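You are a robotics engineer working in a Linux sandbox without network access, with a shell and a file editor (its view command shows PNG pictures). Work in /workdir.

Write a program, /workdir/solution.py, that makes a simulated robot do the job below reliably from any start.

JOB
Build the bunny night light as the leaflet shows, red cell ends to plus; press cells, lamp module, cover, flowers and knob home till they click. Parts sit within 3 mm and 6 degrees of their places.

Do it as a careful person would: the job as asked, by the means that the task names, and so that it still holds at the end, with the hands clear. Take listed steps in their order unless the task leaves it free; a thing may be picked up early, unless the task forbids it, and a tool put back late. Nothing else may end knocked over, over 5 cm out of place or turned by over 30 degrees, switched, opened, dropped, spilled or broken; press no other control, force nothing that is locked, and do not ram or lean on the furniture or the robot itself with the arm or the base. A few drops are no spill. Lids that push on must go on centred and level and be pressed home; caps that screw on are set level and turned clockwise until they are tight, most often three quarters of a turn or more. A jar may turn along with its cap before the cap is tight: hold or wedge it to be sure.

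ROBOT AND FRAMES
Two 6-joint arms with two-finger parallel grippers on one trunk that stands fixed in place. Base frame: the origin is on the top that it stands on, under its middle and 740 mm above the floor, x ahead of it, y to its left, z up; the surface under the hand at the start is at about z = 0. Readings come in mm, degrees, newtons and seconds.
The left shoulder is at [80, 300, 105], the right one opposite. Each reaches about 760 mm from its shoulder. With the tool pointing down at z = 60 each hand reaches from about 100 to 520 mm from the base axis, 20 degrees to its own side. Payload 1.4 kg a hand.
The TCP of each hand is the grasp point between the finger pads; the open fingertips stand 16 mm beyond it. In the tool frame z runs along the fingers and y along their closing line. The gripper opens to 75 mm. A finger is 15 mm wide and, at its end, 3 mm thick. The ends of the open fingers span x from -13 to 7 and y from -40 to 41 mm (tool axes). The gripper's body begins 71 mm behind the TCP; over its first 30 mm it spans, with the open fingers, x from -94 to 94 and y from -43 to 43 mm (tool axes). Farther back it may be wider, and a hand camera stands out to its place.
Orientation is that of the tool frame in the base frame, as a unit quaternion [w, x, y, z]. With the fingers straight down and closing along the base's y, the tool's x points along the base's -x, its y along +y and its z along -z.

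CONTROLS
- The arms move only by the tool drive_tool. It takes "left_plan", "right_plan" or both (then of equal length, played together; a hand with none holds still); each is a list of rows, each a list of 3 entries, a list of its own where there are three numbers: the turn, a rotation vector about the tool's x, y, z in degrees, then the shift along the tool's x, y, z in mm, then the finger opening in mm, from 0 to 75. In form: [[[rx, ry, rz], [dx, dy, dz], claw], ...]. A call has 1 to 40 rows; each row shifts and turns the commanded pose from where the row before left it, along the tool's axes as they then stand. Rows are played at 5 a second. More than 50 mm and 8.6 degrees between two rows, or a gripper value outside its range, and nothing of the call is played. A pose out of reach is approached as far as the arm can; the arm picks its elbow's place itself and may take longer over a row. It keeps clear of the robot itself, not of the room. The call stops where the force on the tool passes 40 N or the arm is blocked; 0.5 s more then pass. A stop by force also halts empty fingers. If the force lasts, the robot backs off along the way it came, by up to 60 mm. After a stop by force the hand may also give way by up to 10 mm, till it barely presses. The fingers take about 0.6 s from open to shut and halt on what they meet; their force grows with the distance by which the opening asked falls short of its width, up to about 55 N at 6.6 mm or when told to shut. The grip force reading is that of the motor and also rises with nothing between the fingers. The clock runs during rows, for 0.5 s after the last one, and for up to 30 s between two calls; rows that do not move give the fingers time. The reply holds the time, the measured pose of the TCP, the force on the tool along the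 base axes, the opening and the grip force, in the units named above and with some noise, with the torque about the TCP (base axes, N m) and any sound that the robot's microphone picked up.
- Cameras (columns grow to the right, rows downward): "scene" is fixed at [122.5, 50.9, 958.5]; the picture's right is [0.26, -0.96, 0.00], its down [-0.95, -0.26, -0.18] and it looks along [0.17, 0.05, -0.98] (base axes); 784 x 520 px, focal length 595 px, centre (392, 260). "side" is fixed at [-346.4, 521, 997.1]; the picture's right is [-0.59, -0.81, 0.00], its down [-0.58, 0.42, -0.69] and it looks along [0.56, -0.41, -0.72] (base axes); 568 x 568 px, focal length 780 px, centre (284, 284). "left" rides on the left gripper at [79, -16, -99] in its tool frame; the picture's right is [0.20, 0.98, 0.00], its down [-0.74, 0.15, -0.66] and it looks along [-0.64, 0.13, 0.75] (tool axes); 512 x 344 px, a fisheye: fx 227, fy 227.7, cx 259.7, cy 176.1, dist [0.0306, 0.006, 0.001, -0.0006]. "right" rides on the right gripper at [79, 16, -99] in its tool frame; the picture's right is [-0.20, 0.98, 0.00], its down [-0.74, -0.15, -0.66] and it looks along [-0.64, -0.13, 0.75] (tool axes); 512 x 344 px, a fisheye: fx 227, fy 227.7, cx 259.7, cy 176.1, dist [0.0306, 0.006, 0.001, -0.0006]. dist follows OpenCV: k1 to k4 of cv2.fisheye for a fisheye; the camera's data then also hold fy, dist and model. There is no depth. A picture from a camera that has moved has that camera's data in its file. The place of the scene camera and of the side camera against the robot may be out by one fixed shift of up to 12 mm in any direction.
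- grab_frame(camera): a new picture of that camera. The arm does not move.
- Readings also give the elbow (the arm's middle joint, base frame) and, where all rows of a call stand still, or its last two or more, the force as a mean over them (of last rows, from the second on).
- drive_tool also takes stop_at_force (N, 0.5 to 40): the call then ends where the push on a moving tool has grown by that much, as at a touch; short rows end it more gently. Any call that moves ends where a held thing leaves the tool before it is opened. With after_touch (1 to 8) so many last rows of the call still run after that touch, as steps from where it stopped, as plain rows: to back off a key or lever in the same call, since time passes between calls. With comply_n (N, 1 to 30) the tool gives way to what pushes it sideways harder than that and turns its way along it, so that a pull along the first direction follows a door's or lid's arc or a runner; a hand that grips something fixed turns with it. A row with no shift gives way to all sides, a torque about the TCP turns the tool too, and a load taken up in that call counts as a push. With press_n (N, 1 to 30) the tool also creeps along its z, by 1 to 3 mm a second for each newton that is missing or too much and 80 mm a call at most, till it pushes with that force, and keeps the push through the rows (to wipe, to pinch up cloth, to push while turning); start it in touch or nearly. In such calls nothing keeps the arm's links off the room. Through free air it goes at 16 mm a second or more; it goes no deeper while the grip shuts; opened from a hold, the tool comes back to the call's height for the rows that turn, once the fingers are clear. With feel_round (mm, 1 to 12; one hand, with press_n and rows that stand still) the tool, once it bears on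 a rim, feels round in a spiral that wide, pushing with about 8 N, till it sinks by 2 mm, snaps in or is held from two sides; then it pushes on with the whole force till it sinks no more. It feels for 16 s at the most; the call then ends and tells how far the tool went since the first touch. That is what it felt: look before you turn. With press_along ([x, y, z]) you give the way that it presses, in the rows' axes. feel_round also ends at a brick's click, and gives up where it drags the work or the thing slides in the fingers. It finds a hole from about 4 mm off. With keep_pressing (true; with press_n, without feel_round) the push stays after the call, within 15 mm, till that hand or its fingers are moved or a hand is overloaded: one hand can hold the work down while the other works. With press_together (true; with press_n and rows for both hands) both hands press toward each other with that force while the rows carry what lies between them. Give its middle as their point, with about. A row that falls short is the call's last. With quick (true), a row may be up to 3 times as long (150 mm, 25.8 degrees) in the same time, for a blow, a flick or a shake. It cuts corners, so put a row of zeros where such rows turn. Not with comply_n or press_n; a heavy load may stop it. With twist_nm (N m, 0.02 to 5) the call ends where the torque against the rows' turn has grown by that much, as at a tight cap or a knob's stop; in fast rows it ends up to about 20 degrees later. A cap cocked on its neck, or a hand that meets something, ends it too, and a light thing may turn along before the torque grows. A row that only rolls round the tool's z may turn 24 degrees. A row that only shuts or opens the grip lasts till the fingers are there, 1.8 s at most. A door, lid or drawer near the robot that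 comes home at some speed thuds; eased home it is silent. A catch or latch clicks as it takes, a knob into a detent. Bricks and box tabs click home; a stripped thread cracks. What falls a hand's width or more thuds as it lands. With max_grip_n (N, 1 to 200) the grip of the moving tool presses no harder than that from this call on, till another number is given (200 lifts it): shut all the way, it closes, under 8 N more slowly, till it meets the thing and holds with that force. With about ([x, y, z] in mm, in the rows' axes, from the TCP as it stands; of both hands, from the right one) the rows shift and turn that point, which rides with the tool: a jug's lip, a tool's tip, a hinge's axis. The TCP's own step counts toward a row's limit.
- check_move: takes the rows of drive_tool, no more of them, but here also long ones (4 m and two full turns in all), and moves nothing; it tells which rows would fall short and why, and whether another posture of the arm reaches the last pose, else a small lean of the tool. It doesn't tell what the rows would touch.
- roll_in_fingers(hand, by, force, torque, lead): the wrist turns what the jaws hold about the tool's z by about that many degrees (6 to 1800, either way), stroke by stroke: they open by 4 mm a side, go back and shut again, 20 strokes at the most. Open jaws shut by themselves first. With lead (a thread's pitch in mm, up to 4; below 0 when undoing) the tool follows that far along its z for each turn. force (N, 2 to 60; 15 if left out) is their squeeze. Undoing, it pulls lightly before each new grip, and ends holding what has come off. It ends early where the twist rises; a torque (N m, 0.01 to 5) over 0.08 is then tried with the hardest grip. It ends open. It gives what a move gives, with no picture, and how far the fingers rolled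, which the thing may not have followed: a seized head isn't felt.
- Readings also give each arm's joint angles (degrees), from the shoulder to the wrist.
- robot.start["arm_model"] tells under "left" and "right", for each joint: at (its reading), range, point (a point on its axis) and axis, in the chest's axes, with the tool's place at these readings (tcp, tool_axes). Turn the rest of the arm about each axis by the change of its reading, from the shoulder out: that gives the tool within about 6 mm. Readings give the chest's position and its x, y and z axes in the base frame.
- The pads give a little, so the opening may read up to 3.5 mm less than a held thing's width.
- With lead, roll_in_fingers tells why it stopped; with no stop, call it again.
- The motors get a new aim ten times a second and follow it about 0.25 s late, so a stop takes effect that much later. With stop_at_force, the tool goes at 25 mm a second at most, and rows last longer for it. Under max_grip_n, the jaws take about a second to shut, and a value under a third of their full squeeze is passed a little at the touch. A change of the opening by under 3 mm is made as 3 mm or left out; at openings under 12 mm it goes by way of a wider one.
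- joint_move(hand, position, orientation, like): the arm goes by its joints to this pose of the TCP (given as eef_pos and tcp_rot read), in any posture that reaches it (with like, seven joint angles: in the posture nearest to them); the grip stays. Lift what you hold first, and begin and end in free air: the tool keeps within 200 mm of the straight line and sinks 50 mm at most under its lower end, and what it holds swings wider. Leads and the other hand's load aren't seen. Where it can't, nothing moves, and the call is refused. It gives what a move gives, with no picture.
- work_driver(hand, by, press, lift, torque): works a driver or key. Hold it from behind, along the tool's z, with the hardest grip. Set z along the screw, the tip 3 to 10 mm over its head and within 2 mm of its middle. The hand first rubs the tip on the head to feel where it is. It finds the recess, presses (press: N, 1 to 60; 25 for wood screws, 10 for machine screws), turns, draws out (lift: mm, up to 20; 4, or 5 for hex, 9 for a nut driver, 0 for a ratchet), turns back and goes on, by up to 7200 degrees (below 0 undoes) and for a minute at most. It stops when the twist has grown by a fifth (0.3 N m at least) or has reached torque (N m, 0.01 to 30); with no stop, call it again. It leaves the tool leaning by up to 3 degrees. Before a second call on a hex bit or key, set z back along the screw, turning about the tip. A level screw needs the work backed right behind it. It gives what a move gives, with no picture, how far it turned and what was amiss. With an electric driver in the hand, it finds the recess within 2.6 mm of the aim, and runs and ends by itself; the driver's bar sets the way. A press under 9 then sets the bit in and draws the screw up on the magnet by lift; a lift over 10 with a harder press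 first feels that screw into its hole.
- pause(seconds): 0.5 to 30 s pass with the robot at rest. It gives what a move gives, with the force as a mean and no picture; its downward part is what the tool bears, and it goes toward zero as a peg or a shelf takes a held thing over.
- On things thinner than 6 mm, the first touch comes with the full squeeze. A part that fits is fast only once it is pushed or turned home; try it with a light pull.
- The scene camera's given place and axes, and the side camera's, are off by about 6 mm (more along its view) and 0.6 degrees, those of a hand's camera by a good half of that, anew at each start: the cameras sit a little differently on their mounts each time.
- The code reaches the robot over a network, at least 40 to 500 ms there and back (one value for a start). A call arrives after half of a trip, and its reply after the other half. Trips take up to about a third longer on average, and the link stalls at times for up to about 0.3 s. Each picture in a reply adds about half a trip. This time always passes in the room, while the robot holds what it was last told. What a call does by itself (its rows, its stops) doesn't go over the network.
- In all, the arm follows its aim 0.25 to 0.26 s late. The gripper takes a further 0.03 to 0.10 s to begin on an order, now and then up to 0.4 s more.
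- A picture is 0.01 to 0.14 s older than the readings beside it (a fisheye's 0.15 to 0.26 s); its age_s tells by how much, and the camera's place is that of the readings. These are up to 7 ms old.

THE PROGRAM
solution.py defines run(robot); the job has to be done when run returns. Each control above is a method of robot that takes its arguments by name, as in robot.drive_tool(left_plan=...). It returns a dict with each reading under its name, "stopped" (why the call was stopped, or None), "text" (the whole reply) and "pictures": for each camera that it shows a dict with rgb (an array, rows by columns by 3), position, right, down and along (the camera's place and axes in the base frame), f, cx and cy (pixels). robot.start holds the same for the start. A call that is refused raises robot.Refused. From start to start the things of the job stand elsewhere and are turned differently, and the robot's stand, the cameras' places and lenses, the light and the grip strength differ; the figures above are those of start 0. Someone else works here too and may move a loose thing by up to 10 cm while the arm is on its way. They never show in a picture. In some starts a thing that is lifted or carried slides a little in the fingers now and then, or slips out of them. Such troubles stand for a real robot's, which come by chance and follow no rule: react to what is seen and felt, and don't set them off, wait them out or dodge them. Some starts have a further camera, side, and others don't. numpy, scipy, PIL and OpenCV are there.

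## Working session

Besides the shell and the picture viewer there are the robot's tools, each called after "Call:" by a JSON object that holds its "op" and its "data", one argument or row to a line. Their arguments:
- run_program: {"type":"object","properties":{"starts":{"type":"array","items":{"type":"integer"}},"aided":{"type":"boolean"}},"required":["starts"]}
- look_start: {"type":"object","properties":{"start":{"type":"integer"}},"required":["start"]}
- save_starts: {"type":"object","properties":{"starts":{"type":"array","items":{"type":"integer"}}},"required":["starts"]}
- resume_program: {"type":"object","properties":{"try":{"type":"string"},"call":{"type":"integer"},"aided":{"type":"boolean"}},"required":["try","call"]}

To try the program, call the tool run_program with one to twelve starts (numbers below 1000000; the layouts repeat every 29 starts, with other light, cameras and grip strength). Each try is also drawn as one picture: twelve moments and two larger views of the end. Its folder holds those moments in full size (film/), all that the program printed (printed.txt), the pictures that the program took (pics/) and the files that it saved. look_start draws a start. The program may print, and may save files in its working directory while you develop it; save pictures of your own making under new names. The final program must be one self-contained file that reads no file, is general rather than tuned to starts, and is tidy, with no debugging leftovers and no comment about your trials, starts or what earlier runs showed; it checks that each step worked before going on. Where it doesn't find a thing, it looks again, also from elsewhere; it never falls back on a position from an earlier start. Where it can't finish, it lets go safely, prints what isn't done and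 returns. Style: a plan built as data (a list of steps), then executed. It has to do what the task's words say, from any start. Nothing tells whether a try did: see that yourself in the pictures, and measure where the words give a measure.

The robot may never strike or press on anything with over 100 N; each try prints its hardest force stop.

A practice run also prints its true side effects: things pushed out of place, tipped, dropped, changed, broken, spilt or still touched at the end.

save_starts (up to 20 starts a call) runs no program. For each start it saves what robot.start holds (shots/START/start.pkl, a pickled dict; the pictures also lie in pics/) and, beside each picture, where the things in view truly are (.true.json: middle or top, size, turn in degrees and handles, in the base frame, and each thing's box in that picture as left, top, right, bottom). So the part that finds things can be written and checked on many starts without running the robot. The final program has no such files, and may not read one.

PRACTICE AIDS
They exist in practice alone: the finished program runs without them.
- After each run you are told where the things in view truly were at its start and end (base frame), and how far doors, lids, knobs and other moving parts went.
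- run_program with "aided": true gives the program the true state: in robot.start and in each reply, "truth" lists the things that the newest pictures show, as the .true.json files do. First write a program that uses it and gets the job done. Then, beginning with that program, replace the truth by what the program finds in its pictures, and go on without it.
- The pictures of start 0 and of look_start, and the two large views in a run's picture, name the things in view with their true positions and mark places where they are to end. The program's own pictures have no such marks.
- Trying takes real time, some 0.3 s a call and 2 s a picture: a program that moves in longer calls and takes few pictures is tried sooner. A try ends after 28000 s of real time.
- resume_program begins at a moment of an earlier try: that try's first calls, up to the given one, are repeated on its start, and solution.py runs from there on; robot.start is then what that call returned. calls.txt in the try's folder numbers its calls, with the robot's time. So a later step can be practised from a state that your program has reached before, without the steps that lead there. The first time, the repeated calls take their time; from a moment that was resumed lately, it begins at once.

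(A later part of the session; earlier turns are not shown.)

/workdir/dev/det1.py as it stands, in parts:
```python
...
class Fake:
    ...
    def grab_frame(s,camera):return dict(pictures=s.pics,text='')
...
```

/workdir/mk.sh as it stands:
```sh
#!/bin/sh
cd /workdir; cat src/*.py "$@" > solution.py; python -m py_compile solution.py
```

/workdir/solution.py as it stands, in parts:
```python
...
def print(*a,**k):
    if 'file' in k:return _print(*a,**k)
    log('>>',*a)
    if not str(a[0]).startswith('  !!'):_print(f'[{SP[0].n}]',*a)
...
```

```bash
cd /workdir && ./mk.sh; head -50 runs/053_start270/log.txt | cut -c1-200; echo; head -75 runs/053_start267/log.txt | cut -c1-200
```

```text
  3    7.2   scene#0 
  3    7.2   find fittings board [ 346.2 -155.4    6. ] y94 t0 TRUE [ 353 -154    6] y-86 t0 seen 1.00
  3    7.2   find cover board [333.8 274.    4.5] y92 t0 TRUE [341 276   5] y-88 t0 seen 0.72
  3    7.2   find leaflet [397.7   7.6 133. ] y93 t0 TRUE [588  -4 133] y-87 t0 seen 0.00
  3    7.2   find base [286.9  47.4  29. ] y-81 t0 TRUE [293  50  29] y-81 t0 seen 0.93
  3    7.2   find cover [389.9 240.7  32. ] y97 t0 TRUE [396 243  32] y97 t0 seen 0.99
  3    7.2   find cell [ 314.7 -104.3   16. ] y-86 t0 TRUE [ 319 -101   16] y-86 t0 seen 1.00
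  3    7.2   find cell [ 269.6 -107.5   16. ] y-86 t0 TRUE [ 274 -104   16] y-86 t0 seen 0.98
  3    7.2   find lamp module [ 290.9 -201.8   25. ] y94 t0 TRUE [ 295 -198   25] y-86 t0 seen 0.90
  3    7.2   find flower [ 429.7 -202.9   16. ] y-6 t0 TRUE [ 434 -199   16] y-86 t0 seen 0.65
  3    7.2   find flower NONE
  3    7.2   find flower NONE
  3    7.2   find diffuser [ 355.3 -202.2   26.5] y0 t0 TRUE [ 360 -199   27] y-85 t0 seen 0.94
  3    7.2   find knob NONE
  3    7.2   find bunny [249.9 240.3  47.5] y-82 t0 TRUE [258 243  47] y-83 t0 seen 0.90
  5   30.2   look#1 r j [ 0.1 -4.7 -1.5] fitt95 mat100 base87 cove98 cell97 lamp98 flow64 diff96 
  5   30.2 >> first cell: neither arm can bring the cell to its place
  9   41.2   look#2 r j [ 0.   0.4 -0.1] fitt100 mat100 base84 cove99 cell100 cell94 lamp98 flow76 diff93 
  9   41.2 >> first cell: neither arm can bring the cell to its place
 13   51.8   look#3 r j [-0.3 -0.   0.7] fitt100 base92 cove100 cell100 lamp94 flow65 diff96 
 13   51.8 >> first cell: neither arm can bring the cell to its place
 17   62.5   look#4 r j [-0.3 -0.   0.2] fitt100 cove98 flow67 diff93 
 17   62.5 >> first cell: neither arm can bring the cell to its place
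 21   73.2   look#5 r j [ 0.1 -0.4  0.4] fitt95 base84 cove99 cell94 lamp96 flow58 diff100 
 21   73.2 >> first cell: neither arm can bring the cell to its place
 25   83.9   look#6 r j [-0.2 -0.2  0.2] fitt100 cove100 lamp95 flow59 diff100 
 25   83.9 >> first cell: neither arm can bring the cell to its place
 29   94.2   look#7 r j [-0.2 -0.   0. ] fitt100 cove98 flow56 diff93 
 29   94.2 >> first cell: neither arm can bring the cell to its place
 33  105.3   look#8 r j [-0.1  0.5  0.5] fitt88 mat100 base86 cove99 cell100 cell90 lamp94 flow63 diff100 
 33  105.3 >> first cell: neither arm can bring the cell to its place
 37  115.8   look#9 r j [-0.3 -0.3  0.2] fitt100 cove100 flow56 diff100 
 37  115.8 >> first cell: neither arm can bring the cell to its place
 41  126.3   look#10 r j [ 0.1 -0.7  0.6] fitt100 cove100 lamp91 flow59 diff96 
 41  126.3 >> first cell: neither arm can bring the cell to its place
 45  137.0   look#11 r j [ 0.2  0.3 -0.4] fitt99 mat100 base80 cove100 cell100 cell97 lamp96 flow63 diff96 
 45  137.0 >> first cell: neither arm can bring the cell to its place
 49  148.1   look#12 r j [-0.4 -0.1  0.7] fitt100 cove100 lamp88 flow71 diff100 
 49  148.1 >> first cell: neither arm can bring the cell to its place
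 53  158.5   look#13 r j [ 0.1 -0.2  0.4] fitt100 cove100 flow58 diff100 
 53  158.5 >> first cell: neither arm can bring the cell to its place
 57  169.9   look#14 r j [0.2 0.1 0. ] fitt99 mat100 base84 cove99 cell92 cell95 lamp98 flow63 diff96 
 57  169.9 >> first cell: neither arm can bring the cell to its place
 58  175.1 >> Not done: first cell, second cell, lamp module, cover, first flower, second flower, third flower, knob, diffuser, bunny
 58  175.1 cpu 82.651229289

  3    7.3   scene#0 
  3    7.3   find fittings board [ 196.1 -119.6    6. ] y52 t0 TRUE [ 198 -120    6] y-128 t0 seen 1.00
  3    7.3   find cover board [481.5 221.2   4.5] y49 t0 TRUE [477 218   5] y-131 t0 seen 0.97
  3    7.3   find leaflet [ 529.6 -130.6  133. ] y-126 t0 TRUE [ 533 -137  133] y-126 t0 seen 0.00
  3    7.3   find base [307.6  79.5  29. ] y-128 t0 TRUE [302  78  29] y-128 t0 seen 0.98
  3    7.3   find cover [519.3 186.9  32. ] y-131 t0 TRUE [514 185  32] y-131 t0 seen 0.99
  3    7.3   find cell [211.4 -55.9  16. ] y-129 t0 TRUE [208 -58  16] y-128 t0 seen 0.98
  3    7.3   find cell [176.  -27.8  16. ] y-128 t0 TRUE [173 -30  16] y-128 t0 seen 0.98
  3    7.3   find lamp module [ 128.5 -112.    25. ] y52 t0 TRUE [ 126 -114   25] y-128 t0 seen 0.85
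  3    7.3   find flower [ 230.6 -205.8   16. ] y-7 t0 TRUE [ 228 -207   16] y-128 t0 seen 0.93
  3    7.3   find flower [ 264.9 -162.4   16. ] y-7 t0 TRUE [ 262 -164   16] y-128 t0 seen 0.91
  3    7.3   find flower [ 299.3 -119.5   16. ] y-5 t0 TRUE [ 296 -121   16] y-128 t0 seen 0.93
  3    7.3   find diffuser [ 176.  -156.4   26.5] y2 t0 TRUE [ 174 -158   27] y-126 t0 seen 0.93
  3    7.3   find knob [ 230.4 -115.6   17.5] y0 t0 TRUE [ 228 -118   18] y-128 t0 seen 0.91
  3    7.3   find bunny [316.5 251.9  43. ] y159 t12 TRUE [312 249  43] y160 t11 seen 0.84
  3    7.3 PICK left effort 6 tool [ 0. -0. -1.] cell [176.1 -28.1  16. ] y-128 t0 TRUE [173 -30  16] y-128 t0
  6   33.6   look#1 l j [ 6.6  9.9 -0.3] fitt99 base95 cell85 cell88 lamp50 flow76 flow82 knob92 
  8   37.5   look#2 l j [-2.2  0.6 -0.3] fitt100 base61 cell85 cell90 lamp61 flow76 flow83 knob95 
 10   41.2   look#3 l j [0.1 0.2 0.4] fitt100 base59 cell75 cell89 flow75 flow83 knob95 
 12   44.4   picked w 12.9 grip err [-0.4 -0.   0.9  0.1 -0.2  0.1]
 12   44.4 INSERT base [303.1  80.6  29. ] y-128 t0 TRUE [302  78  29] y-128 t0
 14   50.2   look#4 l j [-0.2 -0.1  1.8] fitt89 mat93 base94 | held 0.60/55 ERR [0.9 0.3 0.1] y1 t0/1
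 18   59.0   look#5 l j [-0.1 -0.   0.3] fitt90 mat91 base94 | held 0.62/58 ERR [ 0.9  0.4 -0.5] y0 t0/2
 20   65.7   rest -2.7 off [-0.8 -0.3  5.3] ang [-0.   0.5  0.1] F [0.5, 0.7, 0.0] w 12.9
 21   68.5 >>   !! 21 68.5 ['heard: snap']
 21   68.5   press True off [-2.2 -1.2 -2.2] ang [-0.5  0.5 -0. ] F [-0.8, 1.1, 10.5] w 12.9
 22   71.5   rest -0.7 off [-1.1 -0.4 -0.7] ang [-0.3  0.2  0.1] F [-0.1, 0.7, 1.7] w 12.9
 22   71.5   let go off [-1.1 -0.4 -0.7] ang [-0.3  0.2  0.1] F [-0.1, 0.7, 1.7] w 12.9
 24   74.4 DONE cell [327.2  61.   25. ] y-128 t0 TRUE [327  59  25] y-128 t1 | base [302.8  80.2  29. ] y-128 t0 TRUE [302  78  29] y-128 t0
 24   74.4 PICK left effort 2 tool [ 0.  0. -1.] cell [208.1 -55.3  16. ] y-129 t0 TRUE [209 -58  16] y-128 t1
 26   79.8   look#6 l j [ 0.2  0.5 -0.7] fitt100 base69 cell89 flow81 flow88 knob86 
 28   83.5   look#7 l j [ 0.1  0.4 -0.1] fitt100 base67 cell85 flow84 flow75 knob82 
 30   86.9   look#8 l j [-0.9 -0.2  0.3] fitt99 base68 cell80 flow81 flow73 knob67 
 32   90.3   picked w 12.9 grip err [ 0.6 -0.1  1.2  0.3  0.   0. ]
 32   90.3 INSERT base [302.5  80.4  29. ] y-128 t0 TRUE [302  78  29] y-128 t0
 34   96.1   look#9 l j [-0.4 -0.3  1.3] fitt98 mat100 base90 | held 0.66/56 ERR [-0.5  0.3 -0.6] y0 t1/1
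 37  102.3   look#10 l j [ 0.2  0.3 -0.5] fitt96 mat100 base89 | held 0.55/58 ERR [-0.5  0.2 -1.2] y0 t0/1
 39  108.9   rest -3.0 off [-1.6  0.3  5. ] ang [ 0.   0.6 -0. ] F [0.6, 0.8, 2.0] w 12.9
 40  111.8 >>   !! 40 111.8 ['heard: snap']
 40  111.8   press True off [-1.9 -0.3 -2.6] ang [-0.4  0.3  0.1] F [-1.3, 0.9, 10.7] w 12.9
 41  114.8   rest -1.4 off [-0.9 -0.1 -1.4] ang [-0.1  0.2  0.1] F [0.0, -0.3, 1.2] w 12.9
 41  114.8   let go off [-0.9 -0.1 -1.4] ang [-0.1  0.2  0.1] F [0.0, -0.3, 1.2] w 12.9
 43  117.6 DONE cell [277.7  99.1  25. ] y-128 t0 TRUE [278  97  25] y-128 t1 | base [302.   79.9  29. ] y-128 t0 TRUE [302  78  29] y-128 t0
 43  117.6 PICK left effort 0 tool [-0. -0. -1.] lamp module [ 124.4 -111.9   25. ] y53 t0 TRUE [ 126 -114   25] y-128 t0
 46  129.1   look#11 l j [-0.3 -0.1 -1.3] fitt99 mat84 base77 lamp94 flow67 diff82 knob88 bunn83 
 48  133.1   look#12 l j [-0.4 -0.2 -0.6] fitt92 mat82 base73 lamp80 diff58 bunn85 
 50  136.3   picked w 15.0 grip err [-0.5 -0.1  1.   0.1  0.  -0.5]
 50  136.3 INSERT base [302.2  79.6  29. ] y-128 t0 TRUE [302  78  29] y-128 t0
 52  143.5   look#13 l j [ 0.  -0.3  1.5] fitt100 mat71 base83 flow79 bunn66 | held 0.62/87 ERR [-0.  -0.1  0.6] y-2 t0/0
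 55  149.8   look#14 l j [ 0.4 -0.3 -0. ] fitt100 mat61 base80 flow85 bunn66 | held 0.70/89 ERR [0.3 0.3 0.6] y-2 t0/1
 57  156.3   rest -1.1 off [ 0.8 -0.4  5.9] ang [ 0.  -0.2 -0.1] F [0.1, -1.4, 0.4] w 15.0
 59  161.0 >>   !! 59 161.0 ['heard: snap']
 59  161.0   press True off [ 1.   0.3 -2.9] ang [ 0.4 -0.  -0. ] F [-0.3, -1.3, 20.5] w 15.0
 60  164.2   rest -1.0 off [ 0.4 -0.4 -1. ] ang [ 0.  0. -0.] F [1.1, 1.3, 3.5] w 15.0
 60  164.2   let go off [ 0.4 -0.4 -1. ] ang [ 0.  0. -0.] F [1.1, 1.3, 3.5] w 15.0
 62  167.5 DONE lamp module [301.8  79.6  39.5] y52 t0 TRUE [302  78  39] y-130 t1 | base [301.8  79.6  29. ] y-128 t0 TRUE [302  78  29] y-128 t0
 64  172.1   scene#15 fitt87 mat99 base94 cove99 flow98 flow94 flow96 diff93 knob88 bunn90
 64  172.1 PICK left effort 7 tool [ 0.  0. -1.] cover [515.2 186.4  32. ] y-131 t0 TRUE [514 185  32] y-131 t0
 67  183.7   look#16 l j [0.6 0.7 2.9] mat97 base23 cove95 bunn71 
 69  187.2   look#17 l j [-0.  -0.1  0.5] mat98 cove93 bunn81 
 71  190.8   look#18 l j [ 0.2  0.6 -0.1] mat95 cove91 bunn80 
 73  194.2   picked w 39.1 grip err [-0.4  0.1  0.1 -0.1  0.   0.3]
 73  194.2 INSERT base [301.8  78.7  29. ] y-128 t0 TRUE [302  78  29] y-128 t0
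 75  201.8   look#19 l j [-0.6 -0.6  0.9] fitt98 mat97 base86 flow50 | held 0.89/407 ERR [-0.1 -0.   2. ] y0 t0/0
 77  207.1   look#20 l j [-0.7 -0.4  0. ] fitt100 mat97 base100 | held 0.82/409 ERR [ 0.1 -0.3  0.5] y1 t0/0
 79  210.7   look#21 l j [0.1 0.1 0.1] fitt100 mat100 base100 | held 0.80/407 ERR [ 0.6 -0.2 -0.1] y-0 t0/0
 82  222.8   rest -4.8 off [-1.5 -0.2  2.2] ang [ 0.2  0.7 -0.1] F [0.0, -1.0, -1.4] w 39.1
 84  227.6 >>   !! 84 227.6 ['heard: snap']
 84  227.6   press True off [-2.6 -1.  -2.5] ang [-0.1  0.6 -0.1] F [-2.3, 0.5, 17.9] w 39.1
 85  231.1   rest -0.2 off [-0.9 -0.5 -0.2] ang [-0.   0.1 -0.1] F [0.4, -1.3, 0.2] w 39.1
 85  231.1   let go off [-0.9 -0.5 -0.2] ang [-0.   0.1 -0.1] F [0.4, -1.3, 0.2] w 39.1
 87  234.0 DONE cover [302.   78.8  37. ] y-128 t0 TRUE [302  78  37] y-128 t0 | base [302.   78.8  29. ] y-128 t0 TRUE [302  78  29] y-128 t0
 87  234.0 PICK left effort 7 tool [ 0. -0. -1.] flower [ 295.9 -121.1   16. ] y-7 t0 TRUE [ 297 -121   16] y-128 t0
 90  247.4   look#22 l j [ 0.2  0.2 -1.4] fitt99 base65 flow78 flow81 diff81 knob93 
 92  251.1   look#23 l j [ 0.2 -0.3  0.1] fitt100 base20 flow70 flow71 diff68 knob86 
```

```bash
cd /workdir && cat > /tmp/m.py <<'E'
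import sys,cv2,numpy as np
d=sys.argv[1];names=sys.argv[3:];cols=int(sys.argv[2])
ims=[]
for n in names:
    im=cv2.imread(f'{d}/{n}.png');im=cv2.resize(im,(640,430));cv2.putText(im,n,(5,20),0,0.7,(0,0,255),2);ims.append(im)
while len(ims)%cols:ims.append(ims[0]*0)
cv2.imwrite('/tmp/m.png',np.vstack([np.hstack(ims[i:i+cols]) for i in range(0,len(ims),cols)]))
E
python /tmp/m.py runs/052_start267/pics 3 024_left 038_left 044_left 049_left 075_left 083_left 098_left 101_left 105_scene; ls runs/052_start267/film
```

```text
00_0s.png
01_40s.png
02_66s.png
03_88s.png
04_117s.png
05_152s.png
06_180s.png
07_220s.png
08_281s.png
09_357s.png
10_457s.png
11_568s.png
```

View /tmp/m.png

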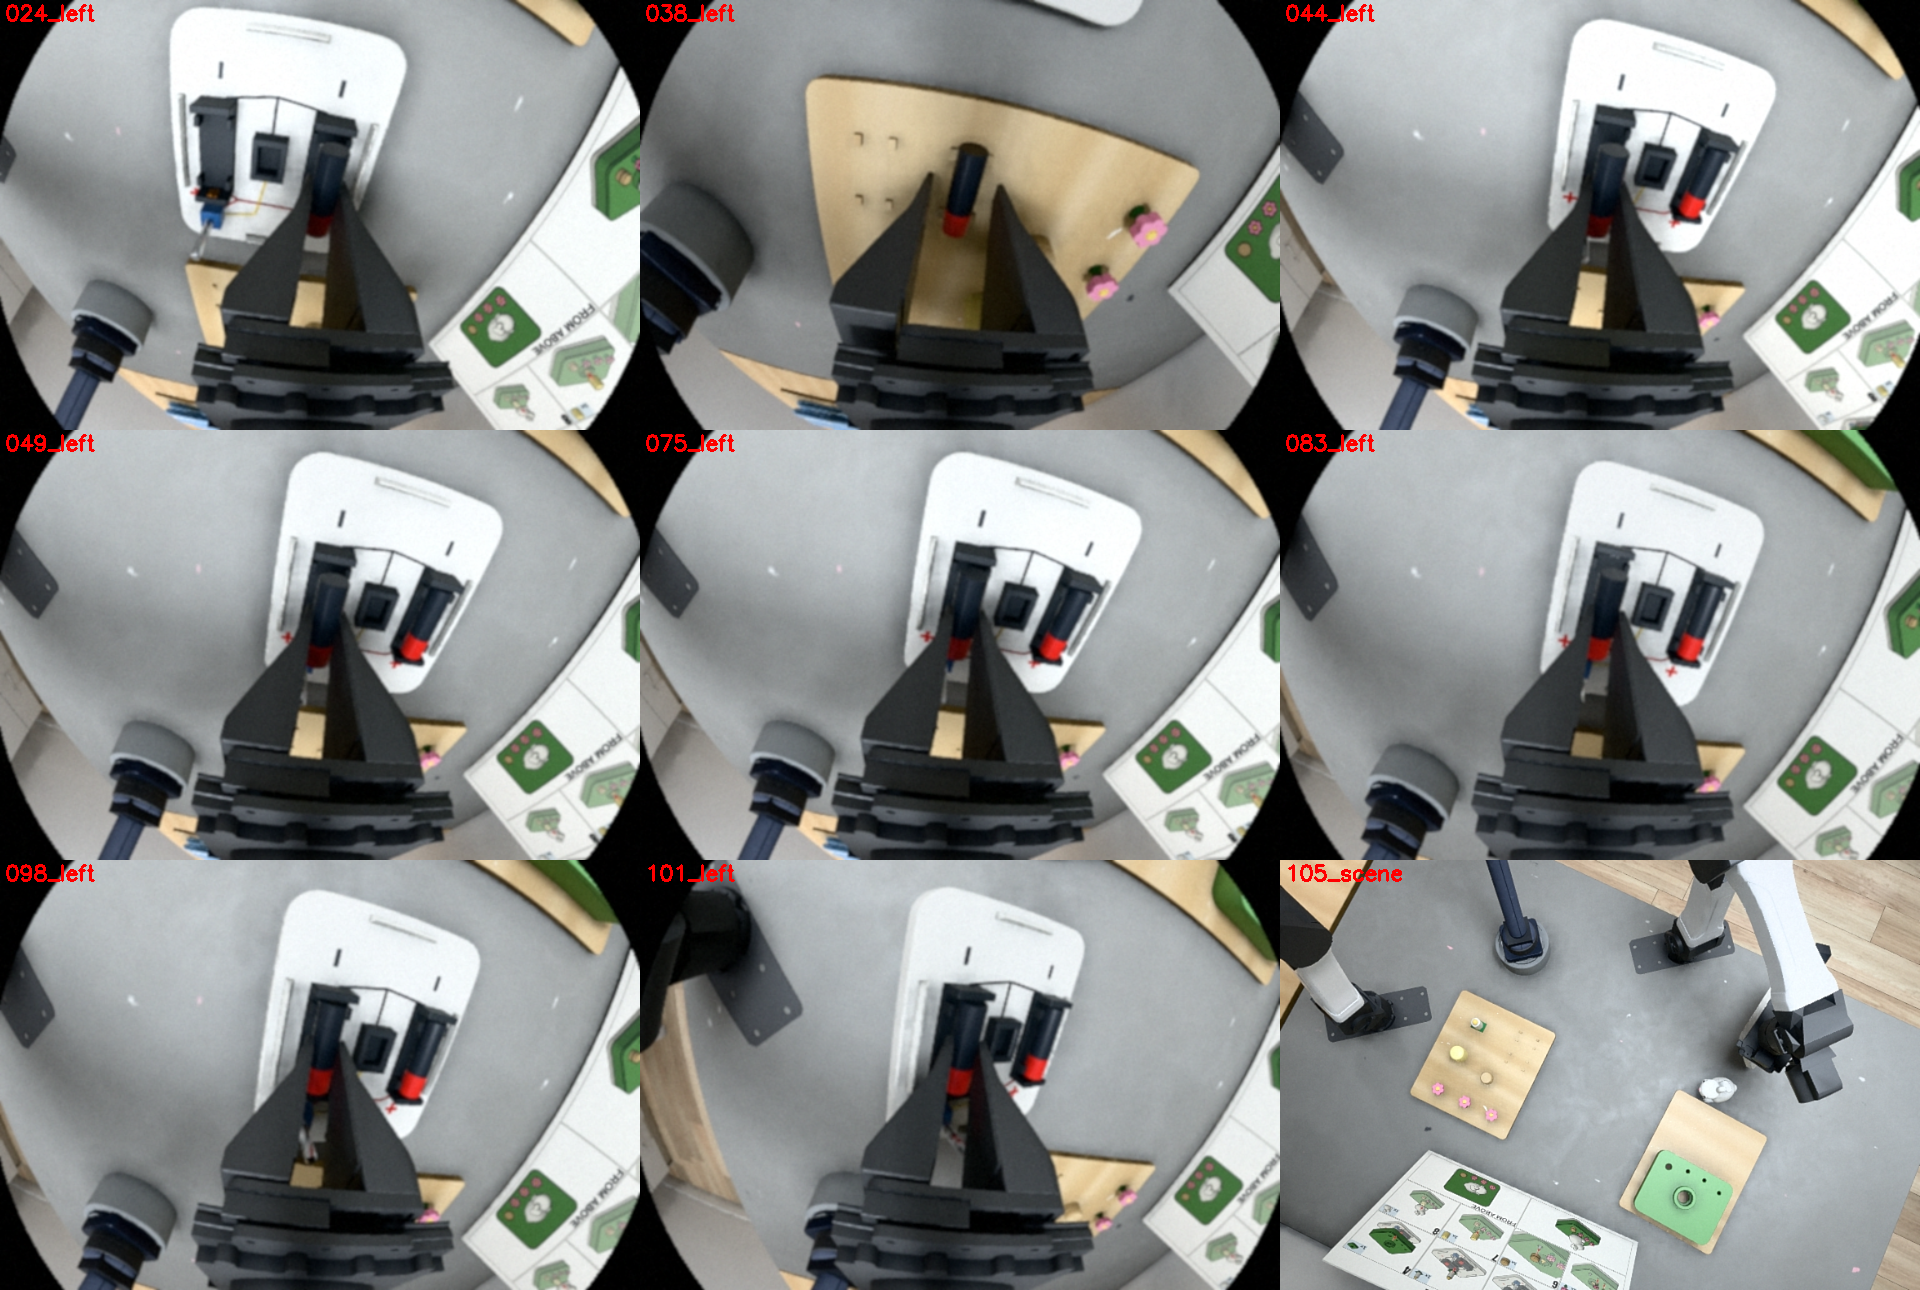

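```bash
cd /workdir && cat > dev/probe.py <<'E'
import numpy as np
from scipy.spatial.transform import Rotation as Ro
def show(r,side='left'):
    q=r[side+'_tcp_rot'];R=Ro.from_quat(q[1:]+q[:1]).as_matrix()
    print('pos',r[side+'_eef_pos'],'z',R[:,2].round(3),'x',R[:,0].round(3),'F',r[side+'_force'],'w',r[side+'_opening'],[l for l in r['text'].split('\n') if not l.startswith(('left_','right_','chest','t:'))])
def truth(robot,cam='left'):
    r=robot.grab_frame(camera=cam)
    for t in r['truth']:
        if 'cell' in t['name'] or 'base' in t['name']:print({k:v for k,v in t.items() if k not in('box','size')})
def run(robot):
    show(robot.start);truth(robot)
E
cp dev/probe.py solution.py
```

```text
(no output)
```

Call:
{"op": "resume_program", "data": {
  "try": "052_start267",
  "call": 39,
  "aided": true
}}

```text
start 267: the program ran to its end; ended at 115 s after 1 calls; force stops 0; side effects: nl cell2 is still touched; picture: runs/054_start267/film.png
truly, at the start (base frame, mm): night light base middle [302.0, 78.0, 29.0], turned -128.0 degrees; yellow diffuser middle [174.0, -158.0, 27.0], turned -126.0 degrees; hollow bunny shade middle [312.0, 249.0, 43.0], turned 160.0 degrees; battery cell middle [173.0, -30.0, 16.0], turned -128.0 degrees; battery cell middle [208.0, -58.0, 16.0], turned -128.0 degrees; lamp module middle [126.0, -114.0, 25.0], turned -128.0 degrees; green lamp cover middle [514.0, 185.0, 32.0], turned -131.0 degrees; wooden dimmer knob middle [228.0, -118.0, 18.0], turned -128.0 degrees; pink flower peg middle [296.0, -121.0, 16.0], turned -128.0 degrees; pink flower peg middle [262.0, -164.0, 16.0], turned -128.0 degrees; pink flower peg middle [228.0, -207.0, 16.0], turned -128.0 degrees; night light cover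 board middle [477.0, 218.0, 5.0], turned -131.0 degrees; night light fittings board middle [198.0, -120.0, 6.0], turned -128.0 degrees; night light leaflet middle [533.0, -137.0, 133.0], turned -126.0 degrees
truly, at the end (base frame, mm): night light base middle [302.0, 78.0, 29.0], turned -128.0 degrees; yellow diffuser middle [174.0, -159.0, 27.0], turned -126.0 degrees; hollow bunny shade middle [312.0, 249.0, 43.0], turned 160.0 degrees; battery cell middle [327.0, 59.0, 25.0], turned -128.0 degrees; battery cell middle [278.0, 97.0, 30.0], turned -127.0 degrees; lamp module middle [127.0, -115.0, 25.0], turned -128.0 degrees; green lamp cover middle [514.0, 185.0, 32.0], turned -131.0 degrees; wooden dimmer knob middle [228.0, -118.0, 18.0], turned -128.0 degrees; pink flower peg middle [297.0, -121.0, 16.0], turned -128.0 degrees; pink flower peg middle [263.0, -165.0, 16.0], turned -128.0 degrees; pink flower peg middle [229.0, -208.0, 16.0], turned -128.0 degrees; night light cover board middle [477.0, 218.0, 5.0], turned -131.0 degrees; night light fittings board middle [199.0, -121.0, 6.0], turned -128.0 degrees; night light leaflet middle [533.0, -137.0, 133.0], turned -126.0 degrees
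pos [277.3, 92.5, 47.6] z [ 0.024 -0.022 -0.999] x [ 0.613  0.79  -0.002] F [-2.2, 0.7, 3.1] w 12.6 ["left joints allow a turn about the tool's z of: [40.0, -200.0]"]
{'name': 'night light base', 'centre': [302.0, 78.0, 29.0], 'yaw': -128.0, 'tilt': 0, 'foot_top_z': [0.0, 58.0]}
{'name': 'battery cell', 'centre': [327.0, 59.0, 25.0], 'yaw': -128.0, 'tilt': 1, 'foot_top_z': [18.0, 32.0]}
{'name': 'battery cell', 'centre': [278.0, 97.0, 30.0], 'yaw': -127.0, 'tilt': 1, 'foot_top_z': [23.0, 37.0]}
```

Call:
{"op": "resume_program", "data": {
  "try": "052_start267",
  "call": 68,
  "aided": true
}}

```text
start 267: the program ran to its end; ended at 187 s after 1 calls; force stops 0; side effects: nl cell2 is still touched; picture: runs/055_start267/film.png
truly, at the start (base frame, mm): night light base middle [302.0, 78.0, 29.0], turned -128.0 degrees; yellow diffuser middle [174.0, -158.0, 27.0], turned -126.0 degrees; hollow bunny shade middle [312.0, 249.0, 43.0], turned 160.0 degrees; battery cell middle [173.0, -30.0, 16.0], turned -128.0 degrees; battery cell middle [208.0, -58.0, 16.0], turned -128.0 degrees; lamp module middle [126.0, -114.0, 25.0], turned -128.0 degrees; green lamp cover middle [514.0, 185.0, 32.0], turned -131.0 degrees; wooden dimmer knob middle [228.0, -118.0, 18.0], turned -128.0 degrees; pink flower peg middle [296.0, -121.0, 16.0], turned -128.0 degrees; pink flower peg middle [262.0, -164.0, 16.0], turned -128.0 degrees; pink flower peg middle [228.0, -207.0, 16.0], turned -128.0 degrees; night light cover board middle [477.0, 218.0, 5.0], turned -131.0 degrees; night light fittings board middle [198.0, -120.0, 6.0], turned -128.0 degrees; night light leaflet middle [533.0, -137.0, 133.0], turned -126.0 degrees
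truly, at the end (base frame, mm): night light base middle [302.0, 79.0, 29.0], turned -128.0 degrees; yellow diffuser middle [174.0, -159.0, 27.0], turned -126.0 degrees; hollow bunny shade middle [312.0, 249.0, 43.0], turned 160.0 degrees; battery cell middle [327.0, 59.0, 25.0], turned -128.0 degrees; battery cell middle [278.0, 98.0, 27.0], turned -126.0 degrees; lamp module middle [127.0, -115.0, 25.0], turned -128.0 degrees; green lamp cover middle [514.0, 185.0, 32.0], turned -131.0 degrees; wooden dimmer knob middle [228.0, -118.0, 18.0], turned -128.0 degrees; pink flower peg middle [297.0, -121.0, 16.0], turned -128.0 degrees; pink flower peg middle [263.0, -165.0, 16.0], turned -128.0 degrees; pink flower peg middle [229.0, -208.0, 16.0], turned -128.0 degrees; night light fittings board middle [199.0, -121.0, 6.0], turned -128.0 degrees; night light cover board middle [477.0, 218.0, 5.0], turned -131.0 degrees; night light leaflet middle [533.0, -137.0, 133.0], turned -126.0 degrees
pos [272.0, 89.9, 38.7] z [ 0.122  0.156 -0.98 ] x [0.577 0.792 0.198] F [0.5, 1.9, 26.5] w 12.6 ["left joints allow a turn about the tool's z of: [50.0, -190.0]"]
{'name': 'night light base', 'centre': [302.0, 79.0, 29.0], 'yaw': -128.0, 'tilt': 0, 'foot_top_z': [0.0, 58.0]}
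{'name': 'battery cell', 'centre': [327.0, 59.0, 25.0], 'yaw': -128.0, 'tilt': 0, 'foot_top_z': [18.0, 32.0]}
{'name': 'battery cell', 'centre': [278.0, 98.0, 27.0], 'yaw': -126.0, 'tilt': 4, 'foot_top_z': [18.0, 35.0]}
```

```bash
cd /workdir && ./mk.sh; ls runs | tail -4
```

```text
053_start267
053_start270
054_start267
055_start267
```

```bash
cd /workdir && sed -n 90,150p runs/052_start267/calls.txt | awk '{printf "%s:%s:%s ", $1,$2,substr($4,1,1)}'; echo; ls runs/052_start267/pics | grep png | tr '\n' ' '; python /tmp/m.py runs/052_start267 3 film/08_281s film/09_357s film/10_457s pics/132_right pics/141_right pics/158_right
```

```text
90:255.5:d 91:255.8:g 92:257.5:d 93:258.7:d 94:265.6:d 95:265.9:g 96:269.4:d 97:272.1:d 98:273.5:d 99:275.0:d 100:281.2:d 101:290.4:d 102:294.2:d 103:294.5:g 104:298.4:d 105:298.7:g 106:303.2:d 107:303.6:g 108:307.1:d 109:307.4:g 110:310.9:d 111:311.2:g 112:312.9:d 113:314.3:d 114:323.6:d 115:332.9:d 116:334.6:d 117:336.8:d 118:338.5:d 119:342.6:d 120:344.2:d 121:346.3:d 122:348.0:d 123:357.5:d 124:360.3:d 125:360.6:g 126:364.2:d 127:367.0:d 128:368.4:d 129:369.9:d 130:373.8:d 131:374.1:g 132:379.0:d 133:379.3:g 134:381.0:d 135:382.3:d 136:391.4:d 137:393.2:d 138:394.8:d 139:396.9:d 140:398.6:d 141:403.2:d 142:404.9:d 143:407.0:d 144:408.6:d 145:418.3:d 146:420.3:d 147:423.0:d 148:425.6:d 149:425.9:g 150:429.4:d 
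000_left.png 000_right.png 000_scene.png 000_side.png 004_scene.png 008_left.png 011_left.png 013_left.png 019_left.png 024_left.png 036_left.png 038_left.png 044_left.png 049_left.png 075_left.png 080_left.png 083_left.png 098_left.png 101_left.png 105_scene.png 109_left.png 116_left.png 118_left.png 123_left.png 132_right.png 135_right.png 137_right.png 139_right.png 141_right.png 158_right.png 164_right.png 167_right.png 185_right.png 191_right.png 193_right.png 210_right.png 216_right.png 218_right.png 221_right.png 232_right.png 
```

View /tmp/m.png

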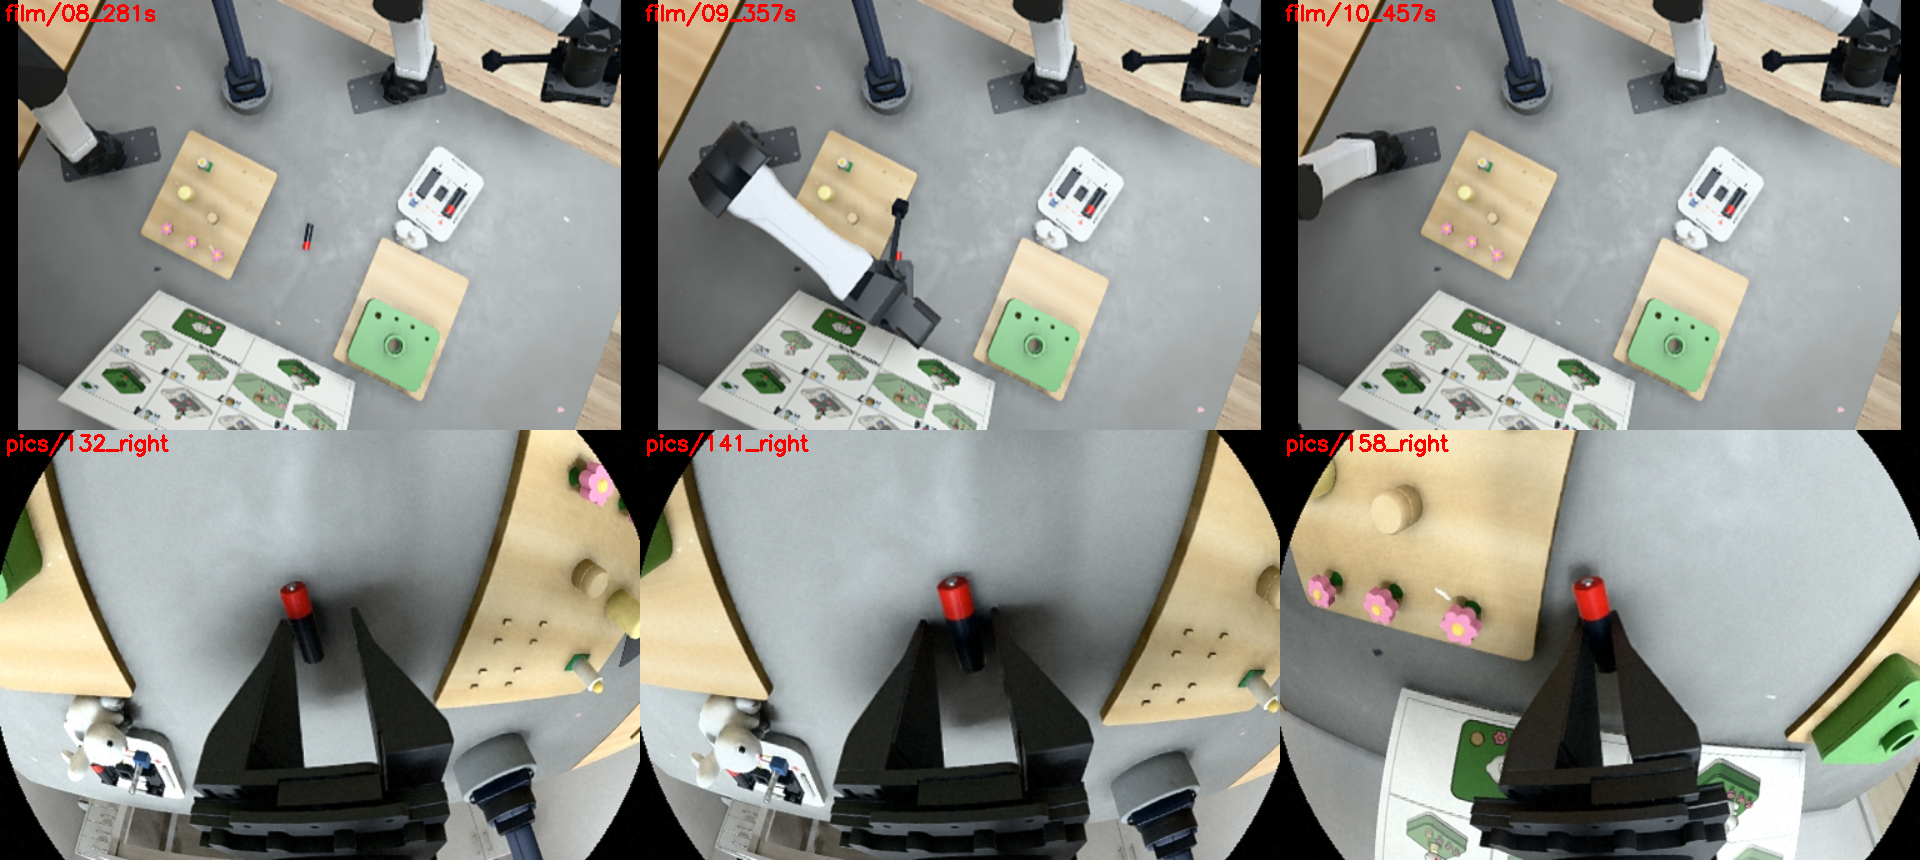

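```bash
cd /workdir && cat src/d_chain.py; cat dev/probe.py > solution.py; cat >> solution.py <<'E'
def run(robot):
    r=robot.start;show(r,'right');print(r['right_joint angles'])
E
```

```text
# ----------------------------------------------------------------------------
# Kinematics, from the robot's own model of its arms.
# ----------------------------------------------------------------------------

JOINTS = [0, 1, 3, 4, 5, 6]  # the readings of the six joints that move
DOWN = turn(y=180)  # the tool with its fingers straight down


class Chain:
    """Forward and inverse kinematics of one arm; both take whole arrays of postures or poses."""

    def __init__(self, start, side):
        model, chest = start["arm_model"][side], np.array(start["chest position"])
        self.home, self.range = np.array(model["at"])[JOINTS], np.array(model["range"])[JOINTS]
        self.points, self.axes = np.array(model["point"])[JOINTS] + chest, unit(model["axis"])[JOINTS]
        self.skews = np.cross(np.eye(3), self.axes[:, None])
        u, _, vt = np.linalg.svd(np.array(model["tool_axes"]).T)
        self.tool = pose(np.array(model["tcp"]) + chest, u @ vt)

    def frames(self, q):
        """The tool's pose, a point on each joint's axis, and these axes."""
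        angles = np.radians(np.asarray(q, float) - self.home)[..., None, None]
        T, points, axes = np.eye(4), [], []
        for k, (point, axis, skew) in enumerate(zip(self.points, self.axes, self.skews)):
            R = np.eye(3) + np.sin(angles[..., k, :, :]) * skew + (1 - np.cos(angles[..., k, :, :])) * skew @ skew
            step = np.zeros(R.shape[:-2] + (4, 4))
            step[..., :3, :3], step[..., :3, 3], step[..., 3, 3] = R, point - R @ point, 1
            T = T @ step
            points.append(T[..., :3, :3] @ point + T[..., :3, 3])
            axes.append(T[..., :3, :3] @ axis)
        return T @ self.tool, np.stack(points, -2), np.stack(axes, -2)

    def forward(self, q):
        """The tool's pose, and its Jacobian (mm and degrees for each degree)."""
        T, points, axes = self.frames(q)
        J = np.concatenate([np.radians(np.cross(axes, T[..., None, :3, 3] - points)), axes], -1)
        return T, np.swapaxes(J, -1, -2)

    def roughly(self, T):
        """A first guess at the posture for a tool pose."""
        q = np.zeros(T.shape[:-2] + (6,)) + self.home
        wrist = T[..., :2, 3] - 100 * T[..., :2, 2] - self.points[0, :2]
        bearing = np.degrees(np.arctan2(wrist[..., 1], wrist[..., 0]))
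        heading = np.degrees(np.arctan2(-T[..., 0, 1] - T[..., 1, 0], T[..., 1, 1] - T[..., 0, 0]))
        q[..., 0], q[..., 5] = np.sign(self.axes[0, 2]) * bearing, np.sign(self.axes[5, 2]) * wrap(heading - bearing)
        return q

    def inverse(self, T, q):
        """The posture near q for a tool pose; NaN where there is none."""
        weight = np.array([1, 1, 1, 3.5, 3.5, 3.5])
        for _ in range(24):
            now, J = self.forward(q)
            twist = np.cross(now[..., :3, :3], T[..., :3, :3], axis=-2).sum(-1) / 2
            error = np.concatenate([T[..., :3, 3] - now[..., :3, 3], np.degrees(twist)], -1) * weight
            if np.abs(error).max() < 0.003:
                break
            Jt = np.swapaxes(J, -1, -2) * weight
            step = np.linalg.solve(Jt @ np.swapaxes(Jt, -1, -2) + 0.01 * np.eye(6), Jt @ error[..., None])[..., 0]
            q = q + step / np.maximum(np.abs(step).max(-1, keepdims=True) / 20, 1)
        return np.where(np.abs(T - now).max((-2, -1))[..., None] < 0.1, wrap(q), np.nan)

    def nearest(self, T, q, margin=3.0):
        """The posture near q, within the joints' ranges, that has the tool at T's place and leans least from T."""
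        weight = np.array([1, 1, 1, 0.3, 0.3, 0.3])
        low, high = (self.range + (margin, -margin)).T
        q = np.clip(q, low, high)
        for _ in range(25):
            now, J = self.forward(q)
            J, error = J * weight[:, None], gap(now, T) * weight
            for _ in range(3):
                step = np.linalg.solve(J.T @ J + 0.002 * np.eye(6), J.T @ error)
                J = J * ~(((q <= low) & (step < 0)) | ((q >= high) & (step > 0)))
            q = np.clip(q + step / max(np.abs(step).max() / 10, 1), low, high)
            if np.abs(step).max() < 0.002:
                break
        return q

    def margin(self, q):
        """How far the posture is from the nearest end of a joint."""
        return np.nan_to_num(np.minimum(q - self.range[:, 0], self.range[:, 1] - q).min(-1), nan=-180.0)
```

Call:
{"op": "resume_program", "data": {
  "try": "052_start267",
  "call": 113
}}

```text
start 267: the program ran to its end; ended at 314 s after 0 calls; force stops 0; side effects: nl cell2 is still touched; picture: runs/056_start267/film.png
truly, at the start (base frame, mm): night light base middle [302.0, 78.0, 29.0], turned -128.0 degrees; yellow diffuser middle [174.0, -158.0, 27.0], turned -126.0 degrees; hollow bunny shade middle [312.0, 249.0, 43.0], turned 160.0 degrees; battery cell middle [173.0, -30.0, 16.0], turned -128.0 degrees; battery cell middle [208.0, -58.0, 16.0], turned -128.0 degrees; lamp module middle [126.0, -114.0, 25.0], turned -128.0 degrees; green lamp cover middle [514.0, 185.0, 32.0], turned -131.0 degrees; wooden dimmer knob middle [228.0, -118.0, 18.0], turned -128.0 degrees; pink flower peg middle [296.0, -121.0, 16.0], turned -128.0 degrees; pink flower peg middle [262.0, -164.0, 16.0], turned -128.0 degrees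; pink flower peg middle [228.0, -207.0, 16.0], turned -128.0 degrees; night light cover board middle [477.0, 218.0, 5.0], turned -131.0 degrees; night light fittings board middle [198.0, -120.0, 6.0], turned -128.0 degrees; night light leaflet middle [533.0, -137.0, 133.0], turned -126.0 degrees
truly, at the end (base frame, mm): night light base middle [283.0, 336.0, 29.0], turned -69.0 degrees; yellow diffuser middle [174.0, -159.0, 27.0], turned -126.0 degrees; hollow bunny shade middle [354.0, 251.0, 38.0], turned 41.0 degrees; battery cell middle [312.0, 347.0, 25.0], turned -69.0 degrees; battery cell middle [303.0, 56.0, 15.0], turned -24.0 degrees; lamp module middle [127.0, -115.0, 25.0], turned -128.0 degrees; green lamp cover middle [531.0, 168.0, 32.0], turned -126.0 degrees; wooden dimmer knob middle [228.0, -118.0, 18.0], turned -128.0 degrees; pink flower peg middle [297.0, -121.0, 16.0], turned -128.0 degrees; pink flower peg middle [263.0, -165.0, 16.0], turned -128.0 degrees; pink flower peg middle [229.0, -208.0, 16.0], turned -128.0 degrees; night light fittings board middle [199.0, -121.0, 6.0], turned -128.0 degrees; night light cover board middle [491.0, 197.0, 5.0], turned -126.0 degrees; night light leaflet middle [533.0, -137.0, 133.0], turned -126.0 degrees
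pos [293.6, 70.3, 28.3] z [ 0.024  0.016 -1.   ] x [ 0.919 -0.394  0.016] F [0.4, -0.8, 0.2] w 12.9 ["right joints allow a turn about the tool's z of: [220.0, -20.0]"]
[63.8, 37.2, 0.0, 77.4, 64.0, 90.8, -93.0]
```

Call:
{"op": "resume_program", "data": {
  "try": "052_start267",
  "call": 114
}}

```text
start 267: the program ran to its end; ended at 324 s after 0 calls; force stops 0; side effects: nl cell2 is still touched; picture: runs/057_start267/film.png
truly, at the start (base frame, mm): night light base middle [302.0, 78.0, 29.0], turned -128.0 degrees; yellow diffuser middle [174.0, -158.0, 27.0], turned -126.0 degrees; hollow bunny shade middle [312.0, 249.0, 43.0], turned 160.0 degrees; battery cell middle [173.0, -30.0, 16.0], turned -128.0 degrees; battery cell middle [208.0, -58.0, 16.0], turned -128.0 degrees; lamp module middle [126.0, -114.0, 25.0], turned -128.0 degrees; green lamp cover middle [514.0, 185.0, 32.0], turned -131.0 degrees; wooden dimmer knob middle [228.0, -118.0, 18.0], turned -128.0 degrees; pink flower peg middle [296.0, -121.0, 16.0], turned -128.0 degrees; pink flower peg middle [262.0, -164.0, 16.0], turned -128.0 degrees; pink flower peg middle [228.0, -207.0, 16.0], turned -128.0 degrees; night light cover board middle [477.0, 218.0, 5.0], turned -131.0 degrees; night light fittings board middle [198.0, -120.0, 6.0], turned -128.0 degrees; night light leaflet middle [533.0, -137.0, 133.0], turned -126.0 degrees
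truly, at the end (base frame, mm): night light base middle [283.0, 336.0, 29.0], turned -69.0 degrees; yellow diffuser middle [174.0, -159.0, 27.0], turned -126.0 degrees; hollow bunny shade middle [354.0, 251.0, 38.0], turned 41.0 degrees; battery cell middle [312.0, 347.0, 25.0], turned -69.0 degrees; battery cell middle [407.0, -119.0, 295.0], turned -148.0 degrees; lamp module middle [127.0, -115.0, 25.0], turned -128.0 degrees; green lamp cover middle [531.0, 168.0, 32.0], turned -126.0 degrees; wooden dimmer knob middle [228.0, -118.0, 18.0], turned -128.0 degrees; pink flower peg middle [297.0, -121.0, 16.0], turned -128.0 degrees; pink flower peg middle [263.0, -165.0, 16.0], turned -128.0 degrees; pink flower peg middle [229.0, -208.0, 16.0], turned -128.0 degrees; night light leaflet middle [533.0, -137.0, 133.0], turned -126.0 degrees; night light fittings board middle [199.0, -121.0, 6.0], turned -128.0 degrees; night light cover board middle [491.0, 197.0, 5.0], turned -126.0 degrees
pos [405.3, -113.5, 312.0] z [ 0.527  0.266 -0.807] x [-0.677 -0.443 -0.588] F [-0.8, -0.8, -1.0] w 12.9 ["right joints allow a turn about the tool's z of: [120.0, -120.0]"]
[29.4, 19.2, 0.0, 39.8, 84.8, 91.5, -3.1]
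```

Call:
{"op": "resume_program", "data": {
  "try": "052_start267",
  "call": 115
}}

```text
start 267: the program ran to its end; ended at 322 s after 0 calls; force stops 0; side effects: none; picture: runs/058_start267/film.png
truly, at the start (base frame, mm): night light base middle [302.0, 78.0, 29.0], turned -128.0 degrees; yellow diffuser middle [174.0, -158.0, 27.0], turned -126.0 degrees; hollow bunny shade middle [312.0, 249.0, 43.0], turned 160.0 degrees; battery cell middle [173.0, -30.0, 16.0], turned -128.0 degrees; battery cell middle [208.0, -58.0, 16.0], turned -128.0 degrees; lamp module middle [126.0, -114.0, 25.0], turned -128.0 degrees; green lamp cover middle [514.0, 185.0, 32.0], turned -131.0 degrees; wooden dimmer knob middle [228.0, -118.0, 18.0], turned -128.0 degrees; pink flower peg middle [296.0, -121.0, 16.0], turned -128.0 degrees; pink flower peg middle [262.0, -164.0, 16.0], turned -128.0 degrees; pink flower peg middle [228.0, -207.0, 16.0], turned -128.0 degrees; night light cover board middle [477.0, 218.0, 5.0], turned -131.0 degrees; night light fittings board middle [198.0, -120.0, 6.0], turned -128.0 degrees; night light leaflet middle [533.0, -137.0, 133.0], turned -126.0 degrees
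truly, at the end (base frame, mm): night light base middle [283.0, 336.0, 29.0], turned -69.0 degrees; yellow diffuser middle [174.0, -159.0, 27.0], turned -126.0 degrees; hollow bunny shade middle [354.0, 251.0, 38.0], turned 41.0 degrees; battery cell middle [312.0, 347.0, 25.0], turned -69.0 degrees; battery cell middle [346.0, 13.0, 7.0], turned -34.0 degrees; lamp module middle [127.0, -115.0, 25.0], turned -128.0 degrees; green lamp cover middle [531.0, 168.0, 32.0], turned -126.0 degrees; wooden dimmer knob middle [228.0, -118.0, 18.0], turned -128.0 degrees; pink flower peg middle [297.0, -121.0, 16.0], turned -128.0 degrees; pink flower peg middle [263.0, -165.0, 16.0], turned -128.0 degrees; night light leaflet middle [533.0, -137.0, 133.0], turned -126.0 degrees; night light fittings board middle [199.0, -121.0, 6.0], turned -128.0 degrees; night light cover board middle [491.0, 197.0, 5.0], turned -126.0 degrees
pos [371.1, -13.4, 319.6] z [ 0.45   0.388 -0.805] x [ 0.192 -0.922 -0.337] F [-0.2, -1.2, -0.1] w 0.0 ['right hand out of reach, approached as far as the arm can: row 3 (row 3: joint 4 at its end (1 is at the shoulder); short by 8.0 mm and 5.0 degrees)', "right joints allow a turn about the tool's z of: [0.0, -70.0]"]
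[49.0, 24.9, 0.0, 32.3, 86.7, 94.8, -48.8]
```

```bash
cd /workdir && ./mk.sh
```

```text
(no output)
```

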